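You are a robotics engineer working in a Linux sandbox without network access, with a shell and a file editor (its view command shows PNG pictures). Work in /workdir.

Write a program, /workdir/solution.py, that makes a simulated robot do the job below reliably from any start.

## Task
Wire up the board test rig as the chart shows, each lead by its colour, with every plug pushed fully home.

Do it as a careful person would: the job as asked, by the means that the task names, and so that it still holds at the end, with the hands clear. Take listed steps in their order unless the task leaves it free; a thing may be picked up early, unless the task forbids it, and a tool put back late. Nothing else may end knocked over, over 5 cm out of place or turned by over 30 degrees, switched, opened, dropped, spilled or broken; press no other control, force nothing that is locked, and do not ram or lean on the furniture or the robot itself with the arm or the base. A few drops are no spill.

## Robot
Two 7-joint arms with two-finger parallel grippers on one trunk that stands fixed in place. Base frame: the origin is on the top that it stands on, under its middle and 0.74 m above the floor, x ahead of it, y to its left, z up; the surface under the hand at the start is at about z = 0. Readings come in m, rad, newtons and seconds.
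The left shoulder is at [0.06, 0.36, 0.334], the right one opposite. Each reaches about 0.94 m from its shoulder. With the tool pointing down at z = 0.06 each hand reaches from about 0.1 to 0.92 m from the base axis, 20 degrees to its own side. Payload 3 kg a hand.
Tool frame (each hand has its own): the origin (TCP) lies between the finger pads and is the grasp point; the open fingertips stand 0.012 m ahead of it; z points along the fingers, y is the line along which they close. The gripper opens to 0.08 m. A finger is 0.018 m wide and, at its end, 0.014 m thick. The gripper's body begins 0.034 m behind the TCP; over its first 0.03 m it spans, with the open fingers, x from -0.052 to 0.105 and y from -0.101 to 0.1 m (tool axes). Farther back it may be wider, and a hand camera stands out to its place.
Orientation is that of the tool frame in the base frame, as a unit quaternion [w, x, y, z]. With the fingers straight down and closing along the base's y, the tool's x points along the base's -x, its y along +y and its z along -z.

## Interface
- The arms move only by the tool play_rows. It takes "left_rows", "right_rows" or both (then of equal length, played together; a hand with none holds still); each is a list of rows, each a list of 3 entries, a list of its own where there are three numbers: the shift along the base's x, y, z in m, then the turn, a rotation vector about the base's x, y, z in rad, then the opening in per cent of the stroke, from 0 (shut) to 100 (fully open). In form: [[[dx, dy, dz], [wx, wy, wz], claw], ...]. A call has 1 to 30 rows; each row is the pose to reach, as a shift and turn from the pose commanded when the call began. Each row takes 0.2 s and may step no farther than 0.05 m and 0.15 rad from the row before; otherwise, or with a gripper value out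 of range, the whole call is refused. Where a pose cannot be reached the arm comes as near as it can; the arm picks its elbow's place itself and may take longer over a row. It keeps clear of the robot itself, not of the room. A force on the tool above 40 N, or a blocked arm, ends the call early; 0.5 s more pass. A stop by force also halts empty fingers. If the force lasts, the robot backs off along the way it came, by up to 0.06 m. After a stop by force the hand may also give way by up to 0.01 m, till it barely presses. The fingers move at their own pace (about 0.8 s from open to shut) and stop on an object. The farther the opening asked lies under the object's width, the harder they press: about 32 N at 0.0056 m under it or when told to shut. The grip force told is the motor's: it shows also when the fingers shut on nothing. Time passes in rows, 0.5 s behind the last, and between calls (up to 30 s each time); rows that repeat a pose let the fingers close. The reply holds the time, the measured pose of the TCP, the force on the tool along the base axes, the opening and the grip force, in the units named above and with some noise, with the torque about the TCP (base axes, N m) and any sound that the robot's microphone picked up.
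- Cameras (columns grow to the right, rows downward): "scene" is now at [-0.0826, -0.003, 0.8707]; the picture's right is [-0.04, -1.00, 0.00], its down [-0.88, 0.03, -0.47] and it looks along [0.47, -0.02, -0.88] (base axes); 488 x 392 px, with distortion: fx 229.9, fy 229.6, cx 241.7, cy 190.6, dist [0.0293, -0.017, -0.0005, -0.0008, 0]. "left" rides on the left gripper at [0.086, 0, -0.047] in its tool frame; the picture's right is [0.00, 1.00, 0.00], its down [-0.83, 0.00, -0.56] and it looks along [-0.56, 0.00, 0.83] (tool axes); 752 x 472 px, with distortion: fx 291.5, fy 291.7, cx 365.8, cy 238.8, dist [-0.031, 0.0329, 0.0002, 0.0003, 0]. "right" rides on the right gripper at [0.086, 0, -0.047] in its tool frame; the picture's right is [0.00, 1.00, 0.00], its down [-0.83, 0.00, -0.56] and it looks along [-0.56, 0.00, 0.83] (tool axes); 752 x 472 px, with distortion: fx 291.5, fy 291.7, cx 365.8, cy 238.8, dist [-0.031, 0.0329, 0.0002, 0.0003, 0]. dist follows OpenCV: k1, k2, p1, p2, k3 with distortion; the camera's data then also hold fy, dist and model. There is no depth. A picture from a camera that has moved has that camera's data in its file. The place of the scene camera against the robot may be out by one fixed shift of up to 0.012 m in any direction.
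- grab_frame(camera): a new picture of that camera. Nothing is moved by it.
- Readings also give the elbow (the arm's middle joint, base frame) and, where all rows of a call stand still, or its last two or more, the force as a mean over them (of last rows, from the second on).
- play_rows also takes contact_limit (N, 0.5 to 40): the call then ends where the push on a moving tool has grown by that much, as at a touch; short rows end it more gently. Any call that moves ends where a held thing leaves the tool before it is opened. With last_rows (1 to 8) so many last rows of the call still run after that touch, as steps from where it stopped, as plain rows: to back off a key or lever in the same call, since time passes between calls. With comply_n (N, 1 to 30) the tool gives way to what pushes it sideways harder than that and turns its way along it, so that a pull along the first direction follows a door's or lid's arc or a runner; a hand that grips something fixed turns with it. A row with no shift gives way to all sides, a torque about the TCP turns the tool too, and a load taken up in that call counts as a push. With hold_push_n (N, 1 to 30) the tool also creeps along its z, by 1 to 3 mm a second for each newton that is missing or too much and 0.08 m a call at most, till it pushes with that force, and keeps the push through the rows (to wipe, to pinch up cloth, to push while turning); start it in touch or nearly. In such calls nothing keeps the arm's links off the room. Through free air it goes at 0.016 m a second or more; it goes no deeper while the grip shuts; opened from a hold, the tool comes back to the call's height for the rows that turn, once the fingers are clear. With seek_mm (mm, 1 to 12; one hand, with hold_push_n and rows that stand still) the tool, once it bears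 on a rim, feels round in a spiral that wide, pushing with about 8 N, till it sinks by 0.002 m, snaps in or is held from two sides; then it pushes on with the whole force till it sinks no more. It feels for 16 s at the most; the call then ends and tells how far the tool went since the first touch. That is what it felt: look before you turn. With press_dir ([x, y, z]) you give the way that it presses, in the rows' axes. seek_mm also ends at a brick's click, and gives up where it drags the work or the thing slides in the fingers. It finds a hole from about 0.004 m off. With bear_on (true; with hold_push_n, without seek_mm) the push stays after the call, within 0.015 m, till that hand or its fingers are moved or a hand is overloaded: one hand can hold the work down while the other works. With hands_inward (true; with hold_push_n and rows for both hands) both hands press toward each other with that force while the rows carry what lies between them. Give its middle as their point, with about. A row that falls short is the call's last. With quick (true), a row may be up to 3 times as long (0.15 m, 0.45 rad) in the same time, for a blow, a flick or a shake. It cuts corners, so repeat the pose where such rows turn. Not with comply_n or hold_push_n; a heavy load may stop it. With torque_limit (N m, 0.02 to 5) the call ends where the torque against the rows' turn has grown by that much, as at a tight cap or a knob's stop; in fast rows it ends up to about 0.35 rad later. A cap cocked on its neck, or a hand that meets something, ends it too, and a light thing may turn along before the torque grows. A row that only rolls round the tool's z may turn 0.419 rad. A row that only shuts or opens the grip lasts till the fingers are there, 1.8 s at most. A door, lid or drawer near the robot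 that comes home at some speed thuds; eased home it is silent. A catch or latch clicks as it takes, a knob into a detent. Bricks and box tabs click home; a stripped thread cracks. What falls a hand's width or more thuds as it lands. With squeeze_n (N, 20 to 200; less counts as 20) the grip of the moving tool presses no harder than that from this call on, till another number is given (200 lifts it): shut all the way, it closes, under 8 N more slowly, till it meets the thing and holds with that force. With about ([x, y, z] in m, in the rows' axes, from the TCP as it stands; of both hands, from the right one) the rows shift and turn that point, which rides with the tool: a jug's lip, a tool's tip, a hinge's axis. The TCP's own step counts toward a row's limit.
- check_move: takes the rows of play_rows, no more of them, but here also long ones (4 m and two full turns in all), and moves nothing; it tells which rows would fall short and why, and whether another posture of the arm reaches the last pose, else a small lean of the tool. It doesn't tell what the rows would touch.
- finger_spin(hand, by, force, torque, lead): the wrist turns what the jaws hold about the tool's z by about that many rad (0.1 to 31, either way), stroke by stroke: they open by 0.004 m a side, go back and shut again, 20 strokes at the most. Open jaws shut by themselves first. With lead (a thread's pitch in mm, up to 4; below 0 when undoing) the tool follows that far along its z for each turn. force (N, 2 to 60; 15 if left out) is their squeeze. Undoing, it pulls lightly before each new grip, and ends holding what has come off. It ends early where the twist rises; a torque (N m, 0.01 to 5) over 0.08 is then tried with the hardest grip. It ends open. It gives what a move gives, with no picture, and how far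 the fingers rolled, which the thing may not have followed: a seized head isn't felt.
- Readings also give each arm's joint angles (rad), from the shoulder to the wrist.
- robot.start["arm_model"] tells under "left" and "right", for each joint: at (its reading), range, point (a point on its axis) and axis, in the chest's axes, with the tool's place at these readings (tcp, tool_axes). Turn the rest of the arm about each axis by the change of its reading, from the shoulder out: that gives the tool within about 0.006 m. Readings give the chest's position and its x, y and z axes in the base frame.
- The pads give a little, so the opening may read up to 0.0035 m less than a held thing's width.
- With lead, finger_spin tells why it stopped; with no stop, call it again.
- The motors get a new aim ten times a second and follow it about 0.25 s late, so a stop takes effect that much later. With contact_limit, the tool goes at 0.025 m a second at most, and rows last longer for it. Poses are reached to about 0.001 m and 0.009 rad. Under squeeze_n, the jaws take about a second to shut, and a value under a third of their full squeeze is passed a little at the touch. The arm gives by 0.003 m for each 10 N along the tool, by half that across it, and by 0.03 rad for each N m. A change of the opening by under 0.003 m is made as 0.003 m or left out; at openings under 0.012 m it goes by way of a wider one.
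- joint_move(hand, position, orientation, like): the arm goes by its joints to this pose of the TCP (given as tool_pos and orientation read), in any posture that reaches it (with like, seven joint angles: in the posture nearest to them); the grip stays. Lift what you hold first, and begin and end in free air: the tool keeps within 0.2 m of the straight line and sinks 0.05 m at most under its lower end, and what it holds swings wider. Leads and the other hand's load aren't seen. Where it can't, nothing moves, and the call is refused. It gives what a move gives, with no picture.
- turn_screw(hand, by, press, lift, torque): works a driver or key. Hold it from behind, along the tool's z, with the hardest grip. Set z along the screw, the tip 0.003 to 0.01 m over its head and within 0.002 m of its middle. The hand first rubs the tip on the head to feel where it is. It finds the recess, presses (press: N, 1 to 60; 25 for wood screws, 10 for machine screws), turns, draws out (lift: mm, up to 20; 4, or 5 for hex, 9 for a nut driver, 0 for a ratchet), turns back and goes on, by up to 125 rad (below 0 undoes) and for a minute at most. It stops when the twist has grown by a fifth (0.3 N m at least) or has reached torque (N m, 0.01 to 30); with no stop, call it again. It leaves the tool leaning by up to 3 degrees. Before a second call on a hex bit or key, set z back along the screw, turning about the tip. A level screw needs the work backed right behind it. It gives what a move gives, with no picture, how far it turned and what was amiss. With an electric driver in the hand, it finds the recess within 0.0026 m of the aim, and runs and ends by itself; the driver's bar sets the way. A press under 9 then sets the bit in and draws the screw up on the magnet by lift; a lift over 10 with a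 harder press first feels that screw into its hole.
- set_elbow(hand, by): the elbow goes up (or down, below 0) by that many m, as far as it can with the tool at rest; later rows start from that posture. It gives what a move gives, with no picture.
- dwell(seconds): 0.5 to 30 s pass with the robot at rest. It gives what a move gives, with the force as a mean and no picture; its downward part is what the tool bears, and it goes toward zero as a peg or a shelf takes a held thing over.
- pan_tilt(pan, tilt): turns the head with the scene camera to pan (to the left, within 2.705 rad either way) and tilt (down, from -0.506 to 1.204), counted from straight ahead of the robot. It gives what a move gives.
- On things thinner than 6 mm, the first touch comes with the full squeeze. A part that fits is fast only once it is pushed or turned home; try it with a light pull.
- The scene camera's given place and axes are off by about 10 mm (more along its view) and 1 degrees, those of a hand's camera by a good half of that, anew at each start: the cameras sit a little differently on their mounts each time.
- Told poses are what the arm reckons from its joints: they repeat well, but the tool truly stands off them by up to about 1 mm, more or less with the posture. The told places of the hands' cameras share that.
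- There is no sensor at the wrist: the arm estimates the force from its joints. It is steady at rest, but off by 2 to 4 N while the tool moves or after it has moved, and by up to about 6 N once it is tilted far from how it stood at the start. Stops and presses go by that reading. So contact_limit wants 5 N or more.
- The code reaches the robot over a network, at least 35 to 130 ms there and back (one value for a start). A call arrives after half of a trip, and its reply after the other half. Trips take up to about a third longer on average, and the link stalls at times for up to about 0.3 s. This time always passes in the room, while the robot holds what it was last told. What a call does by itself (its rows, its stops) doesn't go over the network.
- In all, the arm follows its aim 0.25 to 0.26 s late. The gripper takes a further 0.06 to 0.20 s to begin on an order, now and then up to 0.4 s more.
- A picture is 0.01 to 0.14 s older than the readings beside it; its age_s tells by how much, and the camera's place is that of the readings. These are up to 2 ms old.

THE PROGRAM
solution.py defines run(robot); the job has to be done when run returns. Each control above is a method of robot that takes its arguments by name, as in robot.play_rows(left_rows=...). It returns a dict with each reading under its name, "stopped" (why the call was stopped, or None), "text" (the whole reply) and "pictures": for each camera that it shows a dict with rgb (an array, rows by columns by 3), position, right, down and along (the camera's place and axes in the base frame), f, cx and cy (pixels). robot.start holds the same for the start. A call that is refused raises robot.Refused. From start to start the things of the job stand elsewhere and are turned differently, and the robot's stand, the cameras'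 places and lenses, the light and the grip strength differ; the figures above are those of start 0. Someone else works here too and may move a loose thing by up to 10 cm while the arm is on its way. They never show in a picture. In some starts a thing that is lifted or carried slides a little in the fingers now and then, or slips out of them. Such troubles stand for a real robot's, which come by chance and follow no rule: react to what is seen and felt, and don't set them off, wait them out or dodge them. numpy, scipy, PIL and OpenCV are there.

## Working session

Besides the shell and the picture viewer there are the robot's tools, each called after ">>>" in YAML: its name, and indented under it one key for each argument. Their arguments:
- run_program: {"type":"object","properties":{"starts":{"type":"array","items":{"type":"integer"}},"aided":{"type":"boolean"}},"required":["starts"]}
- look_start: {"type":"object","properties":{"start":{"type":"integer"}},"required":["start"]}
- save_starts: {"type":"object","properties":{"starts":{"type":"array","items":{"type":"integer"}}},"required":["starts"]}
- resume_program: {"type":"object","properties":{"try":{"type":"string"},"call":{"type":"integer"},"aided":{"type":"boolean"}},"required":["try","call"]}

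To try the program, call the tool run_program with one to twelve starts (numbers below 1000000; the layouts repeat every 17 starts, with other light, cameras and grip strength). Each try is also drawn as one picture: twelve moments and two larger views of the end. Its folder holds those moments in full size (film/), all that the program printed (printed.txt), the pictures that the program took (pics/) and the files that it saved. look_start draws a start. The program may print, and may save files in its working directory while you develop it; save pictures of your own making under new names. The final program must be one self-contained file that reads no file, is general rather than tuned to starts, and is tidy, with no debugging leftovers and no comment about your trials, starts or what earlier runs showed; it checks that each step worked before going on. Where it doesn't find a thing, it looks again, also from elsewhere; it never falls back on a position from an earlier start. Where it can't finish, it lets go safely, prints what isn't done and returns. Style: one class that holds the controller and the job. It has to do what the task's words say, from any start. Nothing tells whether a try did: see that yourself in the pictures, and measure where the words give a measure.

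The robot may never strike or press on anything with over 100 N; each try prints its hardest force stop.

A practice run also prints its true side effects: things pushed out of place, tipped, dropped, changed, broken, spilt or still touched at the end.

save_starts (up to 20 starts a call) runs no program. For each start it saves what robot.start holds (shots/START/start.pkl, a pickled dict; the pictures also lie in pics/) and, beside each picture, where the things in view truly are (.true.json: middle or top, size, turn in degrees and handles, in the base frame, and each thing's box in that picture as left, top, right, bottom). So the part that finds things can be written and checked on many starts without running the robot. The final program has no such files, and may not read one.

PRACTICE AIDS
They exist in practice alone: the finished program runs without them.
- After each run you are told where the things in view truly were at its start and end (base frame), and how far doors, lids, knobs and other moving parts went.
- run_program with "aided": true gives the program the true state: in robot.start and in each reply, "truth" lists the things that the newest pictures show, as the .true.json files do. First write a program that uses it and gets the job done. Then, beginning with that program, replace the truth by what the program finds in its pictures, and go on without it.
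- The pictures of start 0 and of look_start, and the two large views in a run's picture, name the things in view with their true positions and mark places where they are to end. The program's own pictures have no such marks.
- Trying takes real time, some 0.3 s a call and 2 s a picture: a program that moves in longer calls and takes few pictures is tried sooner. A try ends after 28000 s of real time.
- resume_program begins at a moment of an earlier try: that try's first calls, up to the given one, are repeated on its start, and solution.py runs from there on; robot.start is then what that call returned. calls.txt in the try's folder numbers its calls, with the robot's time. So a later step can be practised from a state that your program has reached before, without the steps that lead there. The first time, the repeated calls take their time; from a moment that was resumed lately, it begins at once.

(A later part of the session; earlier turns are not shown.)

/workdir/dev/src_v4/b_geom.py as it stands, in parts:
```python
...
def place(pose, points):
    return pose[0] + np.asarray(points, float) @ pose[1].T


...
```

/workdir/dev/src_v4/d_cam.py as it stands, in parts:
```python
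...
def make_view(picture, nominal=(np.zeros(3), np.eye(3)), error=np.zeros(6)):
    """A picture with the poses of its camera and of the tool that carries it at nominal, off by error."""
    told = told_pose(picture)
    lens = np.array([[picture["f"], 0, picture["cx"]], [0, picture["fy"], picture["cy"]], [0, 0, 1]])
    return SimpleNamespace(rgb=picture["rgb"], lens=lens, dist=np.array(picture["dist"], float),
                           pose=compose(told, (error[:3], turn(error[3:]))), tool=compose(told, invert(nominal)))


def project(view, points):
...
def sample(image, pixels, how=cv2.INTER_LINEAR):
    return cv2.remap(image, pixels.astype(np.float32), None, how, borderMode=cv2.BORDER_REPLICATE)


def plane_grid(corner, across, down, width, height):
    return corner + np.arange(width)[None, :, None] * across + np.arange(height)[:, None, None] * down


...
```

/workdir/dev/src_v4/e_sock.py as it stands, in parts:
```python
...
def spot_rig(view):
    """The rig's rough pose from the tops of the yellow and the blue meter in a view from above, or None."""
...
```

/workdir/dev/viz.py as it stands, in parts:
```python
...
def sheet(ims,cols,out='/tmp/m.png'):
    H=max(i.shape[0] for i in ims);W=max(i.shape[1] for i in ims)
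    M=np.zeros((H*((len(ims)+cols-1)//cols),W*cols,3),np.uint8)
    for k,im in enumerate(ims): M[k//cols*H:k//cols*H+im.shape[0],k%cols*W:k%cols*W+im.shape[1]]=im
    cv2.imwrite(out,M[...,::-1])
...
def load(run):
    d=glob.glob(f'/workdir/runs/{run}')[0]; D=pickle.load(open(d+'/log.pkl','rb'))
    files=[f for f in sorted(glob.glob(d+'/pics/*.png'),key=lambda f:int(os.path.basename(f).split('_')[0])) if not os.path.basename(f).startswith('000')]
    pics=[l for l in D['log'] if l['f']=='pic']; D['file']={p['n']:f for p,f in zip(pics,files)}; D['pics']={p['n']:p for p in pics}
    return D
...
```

```bash
cd /workdir; cat src/d_cam.py src/f_plug.py; cat dev/hook.py; cat dev/mk.sh
```

```text
# ---------------------------------------------------------------- cameras

def told_pose(picture):
    axes = np.array([picture["right"], picture["down"], picture["along"]], float).T
    return np.array(picture["position"], float), Rotation.from_matrix(axes).as_matrix()


def make_view(picture, nominal=(np.zeros(3), np.eye(3)), error=np.zeros(6)):
    """A picture with the poses of its camera and of the tool that carries it at nominal, off by error."""
    told = told_pose(picture)
    lens = np.array([[picture["f"], 0, picture["cx"]], [0, picture["fy"], picture["cy"]], [0, 0, 1]])
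    return SimpleNamespace(rgb=picture["rgb"], lens=lens, dist=np.array(picture["dist"], float),
                           pose=compose(told, (error[:3], turn(error[3:]))), tool=compose(told, invert(nominal)))


def project(view, points):
    local = within(view.pose, points)
    x, y = np.moveaxis(np.clip(local[..., :2] / np.maximum(local[..., 2:], 1e-4), -3, 3), -1, 0)
    k1, k2, p1, p2, k3 = view.dist
    r2 = np.minimum(x * x + y * y, 3.0)
    gain = 1 + r2 * (k1 + r2 * (k2 + r2 * k3))
    u = x * gain + 2 * p1 * x * y + p2 * (r2 + 2 * x * x)
    v = y * gain + 2 * p2 * x * y + p1 * (r2 + 2 * y * y)
    return np.stack([u, v], -1) * np.diag(view.lens)[:2] + view.lens[:2, 2]


def in_picture(view, pixels, margin=2):
    return ((pixels > margin) & (pixels < np.array(view.rgb.shape[1::-1]) - 1 - margin)).all(-1)


def sample(image, pixels, how=cv2.INTER_LINEAR):
    return cv2.remap(image, pixels.astype(np.float32), None, how, borderMode=cv2.BORDER_REPLICATE)


def plane_grid(corner, across, down, width, height):
    return corner + np.arange(width)[None, :, None] * across + np.arange(height)[:, None, None] * down


def colour_score(rgb, grey, colour):
    """How far each pixel differs toward a lead's colour from grey, the bench's colour in that light."""
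    r, g, b = np.moveaxis(np.log((rgb + 4.0) / (grey + 4.0)), -1, 0)
    if colour == "black":
        return -np.maximum(np.maximum(r, g), b)
    if colour == "white":
        return np.minimum(np.minimum(r, g), b)
    if colour == "yellow":
        return np.minimum(r, g) - b
    own, first, second = {"red": (r, g, b), "green": (g, r, b), "blue": (b, r, g)}[colour]
    return own - np.maximum(first, second)


def colour_share(rgb, grey, colour, shades=False):
    """From 0 to 1, how much each pixel has a lead's colour.

    With shades, black and white get a longer scale, on which a plug's edge shows against its shadow.
    """
    scale = SHADE_SCALES[colour] if shades and colour in SHADE_SCALES else COLOUR_SCALES[colour]
    return np.interp(colour_score(rgb, grey, colour), scale, (0, 1)).astype(np.float32)

# ---------------------------------------------------------------- seeing the plugs

def body_points(shape):
    """Points on a plug's body, a box with rounded edges, in the plug's frame."""
    normals = box_points((-1, 1), (-1, 1), (-1, 1), 0.9)
    normals /= np.linalg.norm(normals, axis=1, keepdims=True)
    normals = np.vstack([normals, np.eye(3), -np.eye(3)])
    corners = box_points((EDGE_RADIUS - BODY_LENGTH, -EDGE_RADIUS),
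                         np.array([-1, 1]) * (shape.half_width - EDGE_RADIUS),
                         np.array([-1, 1]) * (shape.half_height - EDGE_RADIUS), 1.0)
    return (corners[:, None] + EDGE_RADIUS * normals).reshape(-1, 3)


def outline(view, pose, shape, count=72):
    """Points of the body's outline (plug's frame) with their outward normals in the picture."""
    points = body_points(shape)
    pixels = project(view, place(pose, points))
    hull = cv2.convexHull(pixels.astype(np.float32), returnPoints=False)[:, 0]
    hull = np.r_[hull, hull[0]]
    way = np.r_[0, np.cumsum(np.linalg.norm(np.diff(pixels[hull], axis=0), axis=1))]
    stops = np.linspace(0, way[-1], count, endpoint=False)
    points = np.column_stack([np.interp(stops, way, axis) for axis in points[hull].T])
    pixels = project(view, place(pose, points))
    normals = (np.roll(pixels, -1, 0) - np.roll(pixels, 1, 0))[:, ::-1] * [1, -1]
    normals /= np.linalg.norm(normals, axis=1, keepdims=True) + 1e-9
    boot = place(pose, [[-BODY_LENGTH, 0, 0], [-BODY_LENGTH - BOOT_LENGTH - 0.006, 0, -0.001]])
    boot_radius = 0.0038 * view.lens[0, 0] / max(within(view.pose, boot[0])[2], 0.02)
    free = (segment_distance(pixels, *project(view, boot)) > boot_radius) & in_picture(view, pixels)
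    return points[free], normals[free]


def edge_drops(share, pixels, normals, span):
    """How steeply the share falls outward at offsets of up to span pixels from each outline point."""
    offsets = np.arange(-span - 1, span + 1.01, 0.25)
    profiles = sample(share, pixels[:, None] + offsets[:, None] * normals[:, None])
    return offsets[4:-4], profiles[:, :-8] - profiles[:, 8:]


def fit_plug(view, grey, colour, pose, spread, reach):
    """Moves a plug's pose till its outline lies on the edges in a picture.

    spread is how far the pose may be off along and about the plug's axes, and reach how many
    pixels off the plug is looked for. Gives the pose and which points of the outline fit.
    """
    def moved(step):
        pivot = np.array([-BODY_LENGTH / 2, 0, 0])
        rotation = turn(step[3:] * spread[3:])
        return compose(pose, (pivot + step[:3] * spread[:3] - rotation @ pivot, rotation))

    share = colour_share(view.rgb, grey, colour, shades=True)
    step, spread = np.zeros(6), np.asarray(spread, float)
    for span in (None, 3.0, 2.0, 1.5):
        points, normals = outline(view, moved(step), PLUGS[colour])
        if len(points) < 10:
            return pose, np.zeros(1, bool)
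        pixels, rows = project(view, place(moved(step), points)), np.arange(len(points))
        offsets, drops = edge_drops(share, pixels, normals, span or reach)
        if span is None:
            shifts = box_points((-reach, reach), (-reach, reach), (0, 0), 0.5)[::2, :2]
            shifts = shifts[np.linalg.norm(shifts, axis=1) < reach]
            columns = np.round(4 * (shifts @ normals.T + reach)).astype(int)
            support = np.sqrt(np.maximum(drops - 0.04, 0))[rows, columns].sum(1)
            edges, found = pixels + shifts[support.argmax()], rows >= 0
        else:
            best = np.argmax(drops * np.exp(-0.5 * (offsets / span) ** 2), axis=1)
            weights = np.maximum(drops, 0) ** 2 * (np.abs(offsets - offsets[best, None]) < 1.3) + 1e-9
            edges = pixels + normals * (weights @ offsets / weights.sum(1))[:, None]
            found = drops[rows, best] > 0.17

        def misfit(trial):
            return np.sum((project(view, place(moved(trial), points)) - edges) * normals, axis=1)

        def residuals(trial):
            error = misfit(trial)[found] / ((span or reach) / 2.5)
            return np.r_[np.sign(error) * np.sqrt(np.log1p(error ** 2)), trial]

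        step = least_squares(residuals, step, max_nfev=8).x
    return moved(step), found & (np.abs(misfit(step)) < 1.0)


def bench_map(view, rig, plugged):
    """The bench round the camera as seen from above, 1 mm to a pixel, with the part that is in sight."""
    camera = within(rig, view.pose[0])
    reach = min(1.1 * camera[2], 0.34)
    depth = np.clip(0.16 - camera[0], 0.2, rig[0][0] - 0.13)
    grid = plane_grid(place(rig, [-0.003, camera[1] + reach, 0.007]), -0.001 * rig[1][:, 1],
                      -0.001 * rig[1][:, 0], int(2000 * reach), int(1000 * depth))
    pixels = project(view, grid)
    hidden = np.zeros(view.rgb.shape[:2], np.uint8)
    for name in plugged:
        block = box_points((-0.036, 0), (-0.009, 0.009), (-0.008, 0.008), 1.0)
        block = project(view, place((socket_point(rig, name), rig[1]), block))
        cv2.fillConvexPoly(hidden, cv2.convexHull(block.astype(np.int32)), 1)
    under_fingers = pixels[..., 1] < view.lens[1, 2] + 0.34 * view.lens[1, 1]
    shown = in_picture(view, pixels) & under_fingers
    seen = shown & (sample(hidden, pixels, cv2.INTER_NEAREST) == 0)
    shown[-1] = shown[:, 0] = shown[:, -1] = False
    rgb = sample(view.rgb, pixels)
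    tint = np.median(rgb[seen], axis=0) if seen.any() else np.ones(3)
    light = np.where(seen, rgb.mean(2), tint.mean()).astype(np.uint8)
    grey = cv2.medianBlur(light, 61)[..., None] * tint / max(tint.mean(), 1)
    inner = cv2.erode(shown.astype(np.uint8), np.ones((45, 45), np.uint8))
    return SimpleNamespace(view=view, grid=grid, rgb=rgb, seen=seen, inner=inner, grey=grey, tint=tint)


def on_map(bench, point):
    """Whether a plug at a point would show on a bench map."""
    corner = bench.grid[0, 0]
    row, column = (round((point - corner) @ (step - corner) / 1e-6) for step in (bench.grid[1, 0], bench.grid[0, 1]))
    return row < bench.inner.shape[0] and 0 <= column < bench.inner.shape[1] and bench.inner[max(row, 0), column]


def plug_pattern(shape, yaw):
    """Weights that answer with 1 to a plug on the bench map, with its body's middle in the centre."""
    down, across = np.mgrid[-34:35, -34:35] * 0.001
    ahead = -down * np.cos(yaw) - across * np.sin(yaw)
    side = np.abs(down * np.sin(yaw) - across * np.cos(yaw))
    body = (np.abs(ahead) < 0.012) & (side < shape.half_width)
    flanks = body & (side > 0.003)
    tail = (ahead < -0.016) & (ahead > -0.032) & (side < 0.002)
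    around = ((np.abs(ahead + 0.004) < 0.018) & (np.abs(side - shape.half_width - 0.008) < 0.002)
              | (np.abs(ahead - 0.023) < 0.003) & (side < shape.half_width))
    parts = ((body, 0.3), (flanks, 0.5), (tail, 0.2), (around, -0.8))
    return sum(weight * part / part.sum() for part, weight in parts).astype(np.float32)


def grey_near(bench, point):
    nearest = np.linalg.norm(bench.grid[::4, ::4] - point, axis=-1).argmin()
    return bench.grey[::4, ::4].reshape(-1, 3)[nearest]


def find_plugs(bench, rig, colour):
    """The loose plugs of one colour in a view from above, the clearest first."""
    shape = PLUGS[colour]
    share = colour_share(bench.rgb, bench.grey, colour) * bench.seen
    yaws = np.arange(36) * np.pi / 18
    answers = np.array([cv2.filter2D(share, -1, plug_pattern(shape, yaw), borderType=cv2.BORDER_CONSTANT)
                        for yaw in yaws])
    best, plugs = answers.max(0) * bench.inner, []
    for _ in range(5):
        row, column = np.unravel_index(best.argmax(), best.shape)
        score = best[row, column]
        if score < 0.45:
            break
        cv2.circle(best, (int(column), int(row)), 11, 0, -1)
        middle = np.r_[bench.grid[row, column, :2], shape.half_height]
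        rotation = rig[1] @ heading(yaws[answers[:, row, column].argmax()])
        pose, fits = fit_plug(bench.view, grey_near(bench, middle), colour,
                              (middle + rotation[:, 0] * BODY_LENGTH / 2, rotation),
                              [0.004, 0.004, 0.001, 0.02, 0.02, 0.2], 5.0)
        middle = place(pose, [-BODY_LENGTH / 2, 0, 0])
        if fits.sum() > 0.5 * max(len(fits), 50) and all(
                np.linalg.norm(middle - other.middle) > 0.011 for other in plugs):
            plugs.append(SimpleNamespace(colour=colour, shape=shape, pose=pose, middle=middle,
                                         clarity=score + fits.mean()))
    return sorted(plugs, key=lambda plug: -plug.clarity)


def plug_at_socket(bench, socket, colour):
    """The plug of this colour that sticks in a socket, wholly or in part, in a view from above, or None."""
    shape, fitted = PLUGS[colour], []
    for back in (0.0, 0.006, 0.012):
        start = shifted(socket, -back * socket[1][:, 0])
        pose, fits = fit_plug(bench.view, grey_near(bench, start[0] - [0.03, 0, 0]), colour, start,
                              [0.003, 0.001, 0.0005, 0.02, 0.02, 0.05], 4.0)
        out = -within(socket, pose[0])[0]
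        if fits.sum() > 0.4 * max(len(fits), 50) and -0.003 < out < shape.pin:
            fitted.append(SimpleNamespace(colour=colour, shape=shape, pose=pose, clarity=fits.mean(), out=out, bench=bench,
                                          middle=place(pose, [-BODY_LENGTH / 2, 0, 0])))
    return max(fitted, key=lambda plug: plug.clarity, default=None)


def lead_masks(bench):
    """Where each lead shows on the bench map; dark patches that only line another lead are its shadow."""
    masks = {}
    for colour in PLUGS:
        grey = cv2.dilate(bench.grey, np.ones((51, 51))) if colour == "white" else bench.grey
        score = colour_score(bench.rgb, grey, colour)
        shares = {"black": (0.45, 0.55), "white": (0.08, 0.35)}.get(colour, (0.25, 1.0))
        least, most = np.interp(shares, (0, 1), COLOUR_SCALES[colour])
        mask = (score > np.clip(0.55 * cv2.dilate(score, np.ones((7, 7))), least, most)) & bench.seen
        masks[colour] = cv2.morphologyEx(mask.astype(np.uint8), cv2.MORPH_OPEN, np.ones((2, 2)))
    others = cv2.dilate(sum(masks.values()) - masks["black"], np.ones((13, 13)))
    count, labels = cv2.connectedComponents(masks["black"])
    masks["black"] *= np.bincount(labels[others == 0], minlength=count)[labels] > 20
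    return masks


def map_leads(bench, rig, plugged):
    """For each colour, the points of the bench map that its lead covers and which of them are as wide as a plug.

    A lead that is plugged in hangs above the bench near the rig, so its points are also given at that height.
    """
    camera, leads = bench.view.pose[0], {}
    for colour, mask in lead_masks(bench).items():
        wide = cv2.morphologyEx(mask, cv2.MORPH_OPEN, cv2.getStructuringElement(cv2.MORPH_ELLIPSE, (9, 9))) > 0
        points = raised = bench.grid[mask > 0]
        hangs = colour in plugged.values()
        for _ in range(2 * hangs):
            height = np.interp(-within(rig, raised)[:, 0], (0.045, 0.16), (SOCKET_HEIGHT, 0.007))
            raised = camera + (points - camera) * ((camera[2] - height) / (camera[2] - points[:, 2]))[:, None]
        done = list(plugged.values()).count(colour) == 2
        leads[colour] = SimpleNamespace(points=points, raised=raised, wide=wide[mask > 0] & (not done), hangs=hangs)
    return leads


def follow_cable(plug, points):
    """Frames 1 cm apart along a plug's axis and on along its cable, each facing the way to the plug's pin."""
    frames = [(place(plug.pose, [-back, 0, 0]), heading(yaw_of(plug.pose[1]))) for back in (0.014, 0.024, 0.034)]
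    hidden = 0
    while len(frames) < 25 and hidden < 4:
        x, y, _ = within(frames[-1], points).T
        ahead = (np.abs(np.hypot(x, y) - 0.01) < 0.002) & (np.abs(y) < -0.7 * x)
        hidden = 0 if ahead.sum() > 3 else hidden + 1
        rotation = frames[-1][1] @ heading(0 if hidden else np.median(np.arctan(y[ahead] / x[ahead])))
        frames.append((frames[-1][0] - 0.01 * rotation[:, 0], rotation))
    return frames[:len(frames) - hidden]


def crossings(loose):
    """The pairs of colours whose loose leads cross each other."""
    def straddles(first, second):
        along, offset = np.diff(first, axis=0)[:, None], second - first[:-1, None]
        left = along[..., 0] * offset[..., 1] > along[..., 1] * offset[..., 0]
        return left[:, 1:] != left[:, :-1]

    lines = [(colour, np.array([point for point, _ in plug.cable])) for colour in loose for plug in loose[colour]]
    return {frozenset((first, second)) for (first, a), (second, b) in itertools.combinations(lines, 2)
            if first != second and (straddles(a, b) & straddles(b, a).T).any()}


def survey_plug(plug, leads):
    """Notes a plug's cable and what is in the fingers' way near it: other plugs, lying and hanging cables."""
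    shape, plug.cable, plug.crowding = plug.shape, follow_cable(plug, leads[plug.colour].points), {}
    bodies, lying, hanging = [], [], []
    for colour, lead in leads.items():
        x, y, _ = within(plug.pose, lead.points).T
        beside = (x > -BODY_LENGTH - BOOT_LENGTH) & (x < 0.003) & (np.abs(y) < shape.half_width + 0.003)
        own = (x > -0.002) & (x < shape.pin + 0.003) & (np.abs(y) < shape.half_width) & (colour in ("white", "black"))
        if colour == "black":
            own |= beside & (np.abs(y) > shape.half_width - 0.001)
        if colour == plug.colour:
            own |= beside
            for (start, _), (end, _) in zip(plug.cable, plug.cable[1:]):
                own |= segment_distance(lead.points[:, :2], start[:2], end[:2]) < 0.005
        on_top = np.sum(beside & ~own & (np.abs(y) < 0.004)) > 15
        bodies.append(lead.points[~own & lead.wide])
        lying.append(lead.raised[~own & (lead.raised[:, 2] < 0.022)])
        hanging.append(lead.raised[~own & (lead.hangs or on_top)])
        near = ~own & (np.abs(x + GRIP_BACK) < 0.016) & (np.abs(y) < 0.026)
        plug.crowding[colour] = min(near.sum() / 100, 0.6) + min(np.sum(near & lead.wide) / 30, 1.5) + on_top
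    plug.bodies, plug.lying, plug.hanging = np.vstack(bodies), np.vstack(lying), np.vstack(hanging)


def area_within(points, frame, xs, half_width):
    """How many square millimetres the points of a bench map cover in a strip along a frame's x axis."""
    x, y, _ = within(frame, points).T
    return int(np.sum((x > xs[0]) & (x < xs[1]) & (np.abs(y) < half_width)))



# ================= practice only
import pickle as _pk, functools as _ft, traceback as _tb
np.set_printoptions(precision=1, suppress=True, linewidth=250)
_LOG = []; _F = [None]; _ST = SimpleNamespace(n=0, pic=None, truth=None, clock=0)
def _say(*a): print(*a, file=_F[0], flush=True)
def _pose(p): return '%s e%s' % (np.asarray(p[0]) * 1000, Rotation.from_matrix(p[1]).as_euler('xyz', degrees=True))
def _fmt(v):
    if isinstance(v, tuple) and len(v) == 2 and getattr(v[1], 'shape', 0) == (3, 3): return _pose(v)
    if isinstance(v, np.ndarray): return str(v * 1000) if v.size <= 7 else 'arr'
    if isinstance(v, SimpleNamespace):
        if hasattr(v, 'clarity'): return '<%s %s yaw %.0f c%.2f%s>' % (v.colour, v.middle * 1000, np.degrees(yaw_of(v.pose[1])), v.clarity, ' out %.1f' % (v.out * 1000) if hasattr(v, 'out') else '')
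        if hasattr(v, 'tilt'): return '<at %s yaw %.1f tilt %.2f b%d l%d h%d>' % (v.point[:2] * 1000, v.yaw, v.tilt, v.bodies, v.lying, v.hanging)
        if hasattr(v, 'plugging'): return '%s %s %s >%s %s land %s cost %.1f' % ('PLUG' if v.plugging else 'FETCH', v.hand[0], _fmt(v.plug), v.name, _fmt(v.grasp), _fmt(v.landing), v.cost)
        if hasattr(v, 'plugs'): return ' '.join(_fmt(p) for c in v.plugs for p in v.plugs[c])
        return '_'
    if isinstance(v, (list, tuple)): return '(' + ', '.join(_fmt(x) for x in v) + ')'
    if isinstance(v, set): return str([tuple(x) for x in v])
    if isinstance(v, dict): return '{}'
    if isinstance(v, float): return '%.3f' % v
    return str(v)[:60]
def _slim(v):
    if isinstance(v, SimpleNamespace):
        if hasattr(v, 'grid'): return ('bench', _slim(v.view))
        if hasattr(v, 'plugging'): return SimpleNamespace(**{k: _slim(x) for k, x in vars(v).items()})
        if hasattr(v, 'lens') or hasattr(v, 'clarity'): return SimpleNamespace(**{k: x for k, x in vars(v).items() if k not in ('rgb', 'bench', 'bodies', 'lying', 'hanging')})
        return v
    if isinstance(v, np.ndarray): return v if v.size < 400 else None
    if isinstance(v, (list, tuple)): return type(v)(_slim(x) for x in v)
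    if isinstance(v, dict): return {k: _slim(x) for k, x in v.items()}
    return v if isinstance(v, (str, int, float, type(None), np.number)) else None
class _Proxy:
    def __init__(s, r): s.r = r; s.start = r.start; s.Refused = r.Refused
    def __getattr__(s, name):
        def call(**kw):
            _ST.n += 1
            try: l = getattr(s.r, name)(**kw)
            except s.r.Refused as e: _say('   #%d REFUSED' % _ST.n, name, e, np.array(kw.get('position', 0)) * 1000, np.array(kw.get('like', 0))); raise
            if name == 'grab_frame':
                _ST.pic = (_ST.n + 4, kw['camera']); _ST.truth = l.get('truth')
                _LOG.append(dict(f='pic', n=_ST.n, cam=kw['camera'], truth=_ST.truth, pic={k: v for k, v in l['pictures'][kw['camera']].items() if k != 'rgb'}))
                _say('   #%d PIC' % _ST.n); return l
            h = kw.get('hand') or ('left' if 'left_rows' in kw else 'right'); _ST.clock = l['clock']
            cmd = np.array(kw[h + '_rows'][-1][0]) * 1000 if name == 'play_rows' else ''
            _say('   #%d %s %s t%.0f' % (_ST.n, name[:5], h[0], l['clock']), cmd, '->', np.array(l[h + '_tool_pos']) * 1000, 'F', np.array(l.get(h + '_mean force', l[h + '_force'])), 'g%.1f' % (l[h + '_finger_gap'] * 1000),
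                 'q', np.array(l[h + '_joint angles']) if name != 'play_rows' or kw.get('contact_limit') == 10 else '', l.get('heard') or '', 'STOP ' + l['stopped'][:130] if l['stopped'] else '', l['text'][:300] if 'seek_mm' in kw else '')
            _LOG.append(dict(f='call', n=_ST.n, name=name, hand=h, state={k: v for k, v in l.items() if k not in ('pictures', 'text', 'truth')}))
            return l
        return call
def _wrap(f, method, before, cond=lambda a, k: True):
    @_ft.wraps(f)
    def g(*a, **k):
        b = a[1:] if method else a
        if before: _say('>', f.__name__, _fmt([x for x in b if not hasattr(x, 'grid')]))
        try: r = f(*a, **k)
        except Exception as e:
            if before: _say('!!', f.__name__, repr(e))
            raise
        if not cond(a, k): return r
        if f.__name__ == 'look': r.pic = _ST.pic; return r
        if f.__name__ == 'fit_plug': _say('=', 'fit', _pose(a[3]), '->', _pose(r[0]), '%d/%d' % (r[1].sum(), len(r[1])))
        elif r is not None or not before: _say('=', f.__name__, _fmt(r))
        _LOG.append(dict(f=f.__name__, n=_ST.n, args=_slim(b), kw=k, ret=_slim(r), pic=_ST.pic))
        if f.__name__ in ('take', 'aim') and _ST.truth:
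            col = b[0].colour if f.__name__ != 'look_down' else 'none'
            _say('  truth', [(np.array(t['centre']) * 1000, t['yaw'] + 90, t['tilt']) for t in _ST.truth if t['name'] == col + ' test plug'])
        return r
    return g
for _n in ('take', 'carry_out', 'lay_out', 'aim', 'enter', 'push_home', 'next_step', 'let_go', 'lay_down', 'shed_cable', 'reseat', 'inspect', 'measure_rig', 'locate', 'check_plugs', 'read_chart', 'pull_out'):
    if hasattr(RigWirer, _n): setattr(RigWirer, _n, _wrap(getattr(RigWirer, _n), True, True))
for _n in ('look_down', 'look'): setattr(RigWirer, _n, _wrap(getattr(RigWirer, _n), True, False))
for _n in ('adjust', 'socket_offset', 'next_sockets', 'crossings', 'sweep_start', 'laying_pose', 'plug_at_socket', 'hold_on'):
    if _n != 'hold_on': globals()[_n] = _wrap(globals()[_n], False, False)
fit_plug = _wrap(fit_plug, False, False, lambda a, k: a[5] not in (4.0, 5.0))
def print(*a, _p=print, **k):
    if 'file' in k or str(a[0]).startswith(('plugged', 'Trace')): _p(*a, **k)
    else: _p('PRINT', *a, file=_F[0])
def run(robot):
    _F[0] = open('notes.txt', 'w'); w = RigWirer(_Proxy(robot))
    try: w.run()
    except Exception: _say(_tb.format_exc()); print('Trace', _tb.format_exc()[-400:])
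    print('plugged', len(w.plugged), 't', _ST.clock, 'calls', _ST.n)
    _pk.dump(dict(log=_LOG, rigs=w.rigs, nominal=w.nominal, error=w.mount_error, plugged=w.plugged), open('log.pkl', 'wb'))
cd /workdir; cat src/[a-h]_*.py > dev/sol.py
if [ "$1" = final ]; then cp dev/sol.py solution.py; else cat dev/sol.py dev/hook.py $1 > solution.py; fi
python3 -c "import solution" && python3 -m pyflakes dev/sol.py 2>/dev/null; rm -rf __pycache__
```

```bash
cd /workdir; cat dev/ev.py; cat dev/t31.py; ls; ls tries 2>/dev/null | tail -30
```

```text
import sys,re
for run in sys.argv[1:]:
    print('==',run); last=''; n=0; out=[]
    for l in open(f'/workdir/runs/{run}/notes.txt'):
        m=re.match(r'   #(\d+) ',l)
        if m: n=int(m.group(1))
        l=re.sub(r'\s+',' ',l.strip())
        if l.startswith('> carry_out'):
            g=re.match(r'> carry_out \((\w+) (\w) <(\w+) \[ ?(\S+) (\S+) \S+ ?\] yaw (\S+) c(\S+)> >(.*?) <at \[ ?(\S+) .*?\] yaw (\S+) tilt (\S+) (.*)> land (.*) cost (\S+)\)',l).groups()
            land='' if g[12]=='None' else 'L%.0f,%.0f'%tuple(float(x) for x in g[12].strip('[] ').split()[:2])
            out.append(f"#{n} {'' if g[0]=='PLUG' else 'FETCH '}{g[1]} {g[2]} {float(g[3]):.0f},{float(g[4]):.0f} y{g[5]} c{float(g[6]):.1f} >{g[7].split()[-1]} {'@%.0f '%float(g[8]) if g[0]!='PLUG' else ''}s{g[9]} {g[11].replace('b0 ','').replace('l0 ','').replace('h0','')} {land}")
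        elif l.startswith('!!'):
            msg=l.split(' ',2)[2]
            if msg!=last: out.append(f'   #{n} {l[:110].replace("RuntimeError","")}')
            last=msg; continue
        elif l.startswith(('> shed','> reseat','> pull_out')) or 'REFUSED' in l: out.append(f'   #{n} {l[:50]}')
        elif 'clock:' in l or ('STOP' in l and re.search('sank|felt|seek|spiral',l)): out.append(f'   #{n} seek')
        elif 'STOP' in l and 'changed by' not in l: out.append(f'   #{n} '+l[l.find('STOP'):][:100])
        elif ' pop' in l: out.append(f'   #{n} POP')
        elif l.startswith("= next_sockets"): out.append("#"+l[14:])
        elif l.startswith("PRINT The"): out.append('   '+l[:70])
        elif 'thud' in l: out.append(f'   #{n} thud')
        last=''
    import os
    if os.environ.get('Q'): out=[o for i,o in enumerate(out) if 'seek' not in o and (o[0]!='#' or 'FETCH' in o or ' L' in o or any(x[0]!='#' and 'seek' not in x for x in __import__('itertools').takewhile(lambda x:x[0]!='#',out[i+1:])))]
    print('\n'.join(out))
import sys; sys.path.insert(0,'/workdir/dev')
from viz import *
import time
seen=set()
for r in sorted(glob.glob('/workdir/runs/0[01]*_*'),reverse=True):
    k=int(r.split('start')[1])%17
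    if k in seen: continue
    try:
        D=load(os.path.basename(r)); looks=[l for l in D['log'] if l['f']=='look_down'][:4 if int(os.path.basename(r)[:3])>15 else 2]
        if len(looks)<2: continue
        loose={c:[] for c in PLUGS}; cr=set()
        for l in looks:
            b,rig=getbench(D,l['n']); leads=map_leads(b,rig,{}); pass
            for c in PLUGS:
                f=find_plugs(b,rig,c)[:2]
                for p in f: survey_plug(p,leads)
                loose[c]=(f+[o for o in loose[c] if all(np.linalg.norm(o.middle-p.middle)>0.03 for p in f)])[:2]
            cr|=crossings(loose)
    except Exception as e: print(r,repr(e)); continue
    seen.add(k); print(k,' '.join('-'.join(c[:3] for c in p) for p in cr),'|',' '.join(c[:3]+str([(round(within(rig,p.middle)[0]*100),round(within(rig,p.middle)[1]*100)) for p in loose[c]]).replace(' ','') for c in PLUGS))
    plugged={}; seq=[]; t=time.time()
    while len(plugged)<12:
        c,names=next_sockets(rig,CHART,loose,plugged,[c for c in CHART if any(n not in plugged for n in CHART[c])])
        for n in names: plugged[n]=c
        free=[n for n in CHART[c] if n not in plugged]
        loose[c]=[SimpleNamespace(middle=place(rig,[-0.1,lead_ends([free[0],names[0]],plugged)[0],0]),crowding={})] if free else []
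        seq.append(c+('' if len(names)==2 else '>'+names[0].split()[-1]))
    print('    ',seq,'%.1fs'%(time.time()-t))
dev
pics
runs
shots
solution.py
src
start0
```

```bash
cd /workdir; cat dev/viz.py | head -60; cat dev/over.py; ls runs | tr '\n' ' '; ls dev
```

```text
import sys; sys.path.insert(0,'/workdir/dev')
from sol import *
def crop(view,share,pose,shape,size=240,half=None,text=''):
    c=project(view,place(pose,[-0.014,0,0])); d=within(view.pose,place(pose,[-0.014,0,0]))[2]
    half=half or 0.03*291/d; k=size/(2*half)
    M=np.array([[-k,0,size/2+k*c[0]],[0,-k,size/2+k*c[1]]])
    a=cv2.warpAffine(view.rgb,M,(size,size),flags=cv2.INTER_CUBIC); a=np.clip(a*(120/max(np.median(view.rgb),40)),0,255).astype(np.uint8)
    b=cv2.warpAffine((share*255).astype(np.uint8),M,(size,size),flags=cv2.INTER_LINEAR); b=np.dstack([b]*3)
    pts,_=outline(view,pose,shape)
    for p in np.r_[project(view,place(pose,pts)),project(view,place(pose,[[shape.pin,0,0]]))]:
        q=M@np.r_[p,1]
        cv2.circle(b,(int(q[0]*8),int(q[1]*8)),8,(255,0,255),-1,cv2.LINE_AA,3); cv2.circle(a,(int(q[0]*8),int(q[1]*8)),4,(0,255,255),-1,cv2.LINE_AA,3)
    cv2.putText(a,text,(2,12),0,0.4,(255,0,255),1)
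    return np.hstack([a,b])
def sheet(ims,cols,out='/tmp/m.png'):
    H=max(i.shape[0] for i in ims);W=max(i.shape[1] for i in ims)
    M=np.zeros((H*((len(ims)+cols-1)//cols),W*cols,3),np.uint8)
    for k,im in enumerate(ims): M[k//cols*H:k//cols*H+im.shape[0],k%cols*W:k%cols*W+im.shape[1]]=im
    cv2.imwrite(out,M[...,::-1])
import pickle,glob,os
np.set_printoptions(precision=1,suppress=True,linewidth=200)
def load(run):
    d=glob.glob(f'/workdir/runs/{run}')[0]; D=pickle.load(open(d+'/log.pkl','rb'))
    files=[f for f in sorted(glob.glob(d+'/pics/*.png'),key=lambda f:int(os.path.basename(f).split('_')[0])) if not os.path.basename(f).startswith('000')]
    pics=[l for l in D['log'] if l['f']=='pic']; D['file']={p['n']:f for p,f in zip(pics,files)}; D['pics']={p['n']:p for p in pics}
    return D
def getview(D,n):
    p=D['pics'][n]; pic=dict(p['pic'],rgb=cv2.imread(D['file'][n])[...,::-1].copy()); h=p['cam']
    return make_view(pic,D['nominal'][h],D['error'][h]) if h!='scene' else make_view(pic)
def getbench(D,n,plugged=()):
    rig=D['rigs'][D['pics'][n]['cam']]; return bench_map(getview(D,n),rig,plugged),rig
import sys; sys.path.insert(0,'/workdir/dev')
from viz import *
D=load(sys.argv[1]); lo,hi=int(sys.argv[2]),int(sys.argv[3]); step=int(sys.argv[4]) if len(sys.argv)>4 else 1
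L=[l for l in D['log'] if l['f']=='look_down' and lo<=l['n']<=hi and D['pics'][l['n']]['pic']['position'][2]>0.28][::step][:12]
ims=[]
for l in L:
    n=l['n']; v=getview(D,n); rig=D['rigs'][D['pics'][n]['cam']]
    y=within(rig,v.pose[0])[1]
    grid=plane_grid(place(rig,[0.015,y+0.27,0.01]),np.array([0,-0.00125,0]),np.array([-0.00125,0,0]),432,240)
    im=sample(v.rgb,project(v,grid),cv2.INTER_CUBIC); im=np.clip(im*(130/np.median(im)),0,255).astype(np.uint8)
    cv2.putText(im,str(n),(5,230),0,.7,(255,0,255),2); ims.append(im)
sheet(ims,3)
002_start2 003_start0 004_start0 004_start12 004_start14 004_start2 005_start0 006_start0 006_start2 007_start0 007_start2 007_start5 008_start0 008_start2 008_start5 009_start0 009_start12 009_start14 009_start2 009_start5 010_start14 011_start12 011_start3 011_start8 012_start1 012_start14 013_start14 013_start8 014_start16 014_start5 015_start1 015_start12 015_start14 015_start2 015_start3 015_start7 016_start18 016_start24 016_start29 016_start33 017_start18 017_start37 017_start41 017_start46 017_start48 base.py
cam.py
ed.py
ev.py
ex1.py
ex2.py
ex3.py
ex4.py
ex5.py
ex6.py
ex7.py
hook.py
kin.py
mk.sh
mkset.py
mkset2.py
mont.py
mot.py
over.py
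pics.py
sock.py
sol.py
src_v1
src_v2
src_v3
src_v4
t20.py
t21.py
t22.py
t23.py
t24.py
t30.py
t31.py
t32.py
t33.py
t40.py
t41.py
t42.py
t43.py
t44.py
t45.py
tops.py
viz.py
```

```bash
cd /workdir; timeout 500 python3 dev/t31.py
```

```text
14 red-yel red-gre bla-gre | bla[(-16,29),(-14,26)] red[(-4,15),(-5,19)] gre[(-13,6),(-11,9)] yel[(-6,1),(-8,-3)] whi[(-9,-8),(-10,-12)] blu[(-5,-20),(-6,-24)]
     ['red', 'white', 'green', 'yellow', 'black', 'blue'] 0.0s
12 blu-whi yel-gre | bla[(-9,27),(-6,30)] red[(-3,16),(-4,20)] gre[(-7,3),(-8,7)] yel[(-5,-4),(-7,-7)] whi[(-8,-11),(-8,-16)] blu[(-6,-21),(-8,-24)]
     ['white', 'green>COM', 'black', 'red', 'yellow', 'green>GND', 'blue'] 0.0s
7 red-gre yel-whi | bla[(-9,29),(-11,33)] red[(-4,18),(-3,15)] gre[(-13,3),(-12,7)] yel[(-9,-2),(-7,-6)] whi[(-11,-12),(-9,-16)] blu[(-6,-29),(-6,-25)]
     ['white', 'green', 'black', 'red', 'yellow', 'blue'] 0.1s
1 yel-whi | bla[(-13,27),(-14,31)] red[(-14,8),(-15,12)] gre[(-5,9),(-4,5)] yel[(-4,-6),(-6,-2)] whi[(-4,-15),(-3,-11)] blu[(-13,-28),(-12,-24)]
     ['white', 'green>COM', 'red', 'yellow', 'green>GND', 'black', 'blue'] 0.0s
16  | bla[(-12,26),(-15,29)] red[(-11,19),(-9,16)] gre[(-10,7),(-12,11)] yel[(-3,-4),(-4,0)] whi[(-9,-13),(-10,-17)] blu[(-3,-23),(-4,-27)]
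     ['red', 'white', 'green>COM', 'yellow', 'green>GND', 'black', 'blue'] 0.0s
3 yel-gre | bla[(-8,32),(-6,28)] red[(-12,15),(-12,19)] gre[(-11,10),(-9,6)] yel[(-3,-3),(-5,-6)] whi[(-13,-9),(-14,-13)] blu[(-2,-29),(-4,-25)]
     ['white', 'green>COM', 'black', 'red', 'yellow', 'green>GND', 'blue'] 0.0s
2 red-bla | bla[(-17,19),(-17,15)] red[(-6,17),(-7,21)] gre[(-5,8),(-7,11)] yel[(-7,-4),(-8,-8)] whi[(-7,-15),(-8,-19)] blu[(-6,-30),(-7,-26)]
     ['white', 'green', 'red', 'black', 'yellow', 'blue'] 0.0s
5  | bla[(-8,30),(-10,26)] red[(-13,16),(-14,20)] gre[(-5,13),(-6,17)] yel[(-4,4),(-6,8)] whi[(-5,-16),(-4,-12)] blu[(-9,-29),(-10,-25)]
     ['white', 'green', 'red', 'yellow', 'black', 'blue'] 0.0s
8  | bla[(-8,30),(-7,26)] red[(-13,14),(-16,17)] gre[(-5,9),(-5,5)] yel[(-11,-1),(-12,3)] whi[(-8,-16),(-9,-20)] blu[(-1,-34),(0,-30)]
     ['white', 'green', 'red', 'yellow', 'black', 'blue'] 0.0s
0 yel-gre | bla[(-6,31),(-4,35)] red[(-9,23),(-6,20)] gre[(-12,4),(-14,7)] yel[(-11,-5),(-10,-2)] whi[(-5,-10),(-4,-14)] blu[(-11,-24),(-14,-21)]
     ['white', 'green', 'yellow', 'black', 'blue', 'red'] 0.0s
```

```bash
cd /workdir; cat dev/tops.py; cat > dev/t50.py <<'E'
import sys; sys.path.insert(0,'/workdir/dev')
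from viz import *
ims=[]
for k in range(17):
    S=pickle.load(open(f'/workdir/shots/{k}/start.pkl','rb'))
    v=make_view(S['pictures']['scene'])
    rig=spot_rig(v)
    if rig is None: continue
    grid=plane_grid(place(rig,[0.02,0.46,0.005]),np.array([0,-0.0017,0]),np.array([-0.0017,0,0]),520,240)
    im=sample(v.rgb,project(v,grid),cv2.INTER_CUBIC); im=np.clip(im*(130/np.median(im)),0,255).astype(np.uint8)
    cv2.putText(im,str(k),(5,230),0,.7,(255,0,255),2); ims.append(im)
sheet(ims,3)
E
python3 dev/t50.py
```

```text
import sys; sys.path.insert(0,'/workdir/dev')
from viz import *
run=sys.argv[1]; sel=[int(a) for a in sys.argv[2:]]
D=load(run)
L=[l for l in D['log'] if l['f']=='look_down']
print(len(L),[ (i,l['n']) for i,l in enumerate(L)])
ims=[]
for i,l in enumerate(L):
    if sel and i not in sel: continue
    im=cv2.imread(D['file'][l['n']])[:340][::-1,::-1].copy()
    im=np.clip(im*(125/np.median(im)),0,255).astype(np.uint8)
    cv2.putText(im,f'{i} #{l["n"]}',(5,20),0,.7,(0,0,255),2); ims.append(im)
while len(ims)%2: ims.append(ims[0]*0)
cv2.imwrite('/tmp/m.png',np.vstack([np.hstack(ims[i:i+2]) for i in range(0,len(ims),2)]))
```

View /tmp/m.png

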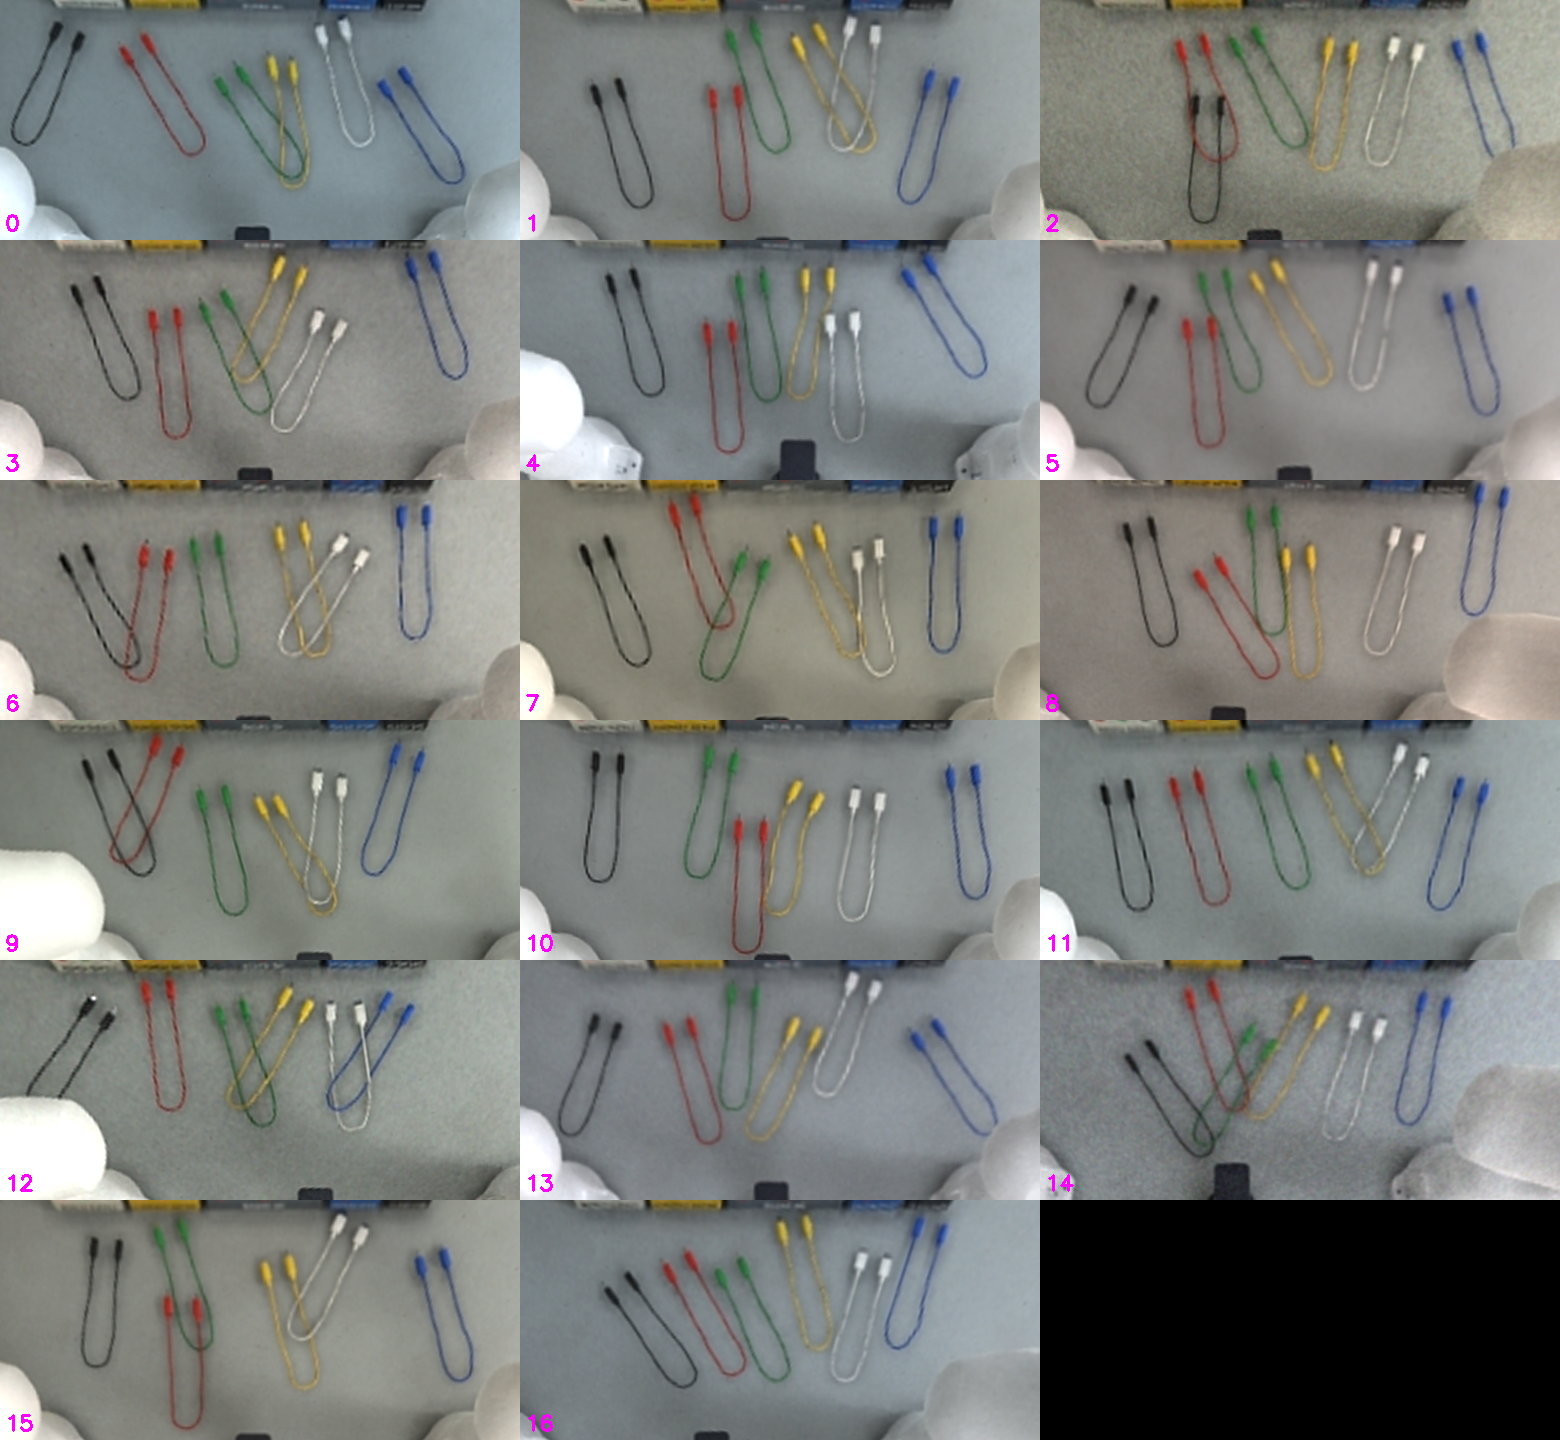

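```bash
cd /workdir; python3 dev/ev.py 017_start46 | grep -v seek; python3 dev/over.py 017_start46 40 2000
```

```text
== 017_start46
# (white, (jig USB, flash unit USB))
#53 r white 390,-32 y-0 c2.0 >USB s0.0  
#76 r white 396,-85 y-23 c1.9 >USB s0.0 l26  
# (green, (voltage meter COM))
#104 l green 399,115 y15 c1.9 >COM s0.0  L389,-35
# (black, (supply -, jig BAT-))
#145 r black 383,351 y-36 c1.9 >BAT- s0.4 l7  
   #148 #148 REFUSED joint_move it found no way there; not
   #150 #150 REFUSED joint_move it found no way there; not
#182 l black 410,369 y51 c1.9 >- s-0.4  
# (red, (supply +, current meter A))
#209 l red 430,282 y6 c1.9 >+ s0.0  
#236 l red 435,240 y11 c2.0 >A s0.0  
# (yellow, (current meter COM, jig BAT+))
#263 l yellow 420,56 y-5 c1.9 >COM s0.0  
#288 l yellow 393,17 y-44 c1.8 >BAT+ s0.4 h110 
# (green, (jig GND))
#317 l green 386,-36 y5 c1.9 >GND s0.0 h32 
# (blue, (jig RAIL, voltage meter V))
#347 l blue 405,-122 y-33 c1.9 >RAIL s0.0 h7 
#382 l blue 391,-164 y-27 c1.9 >V s0.0 h123 
```

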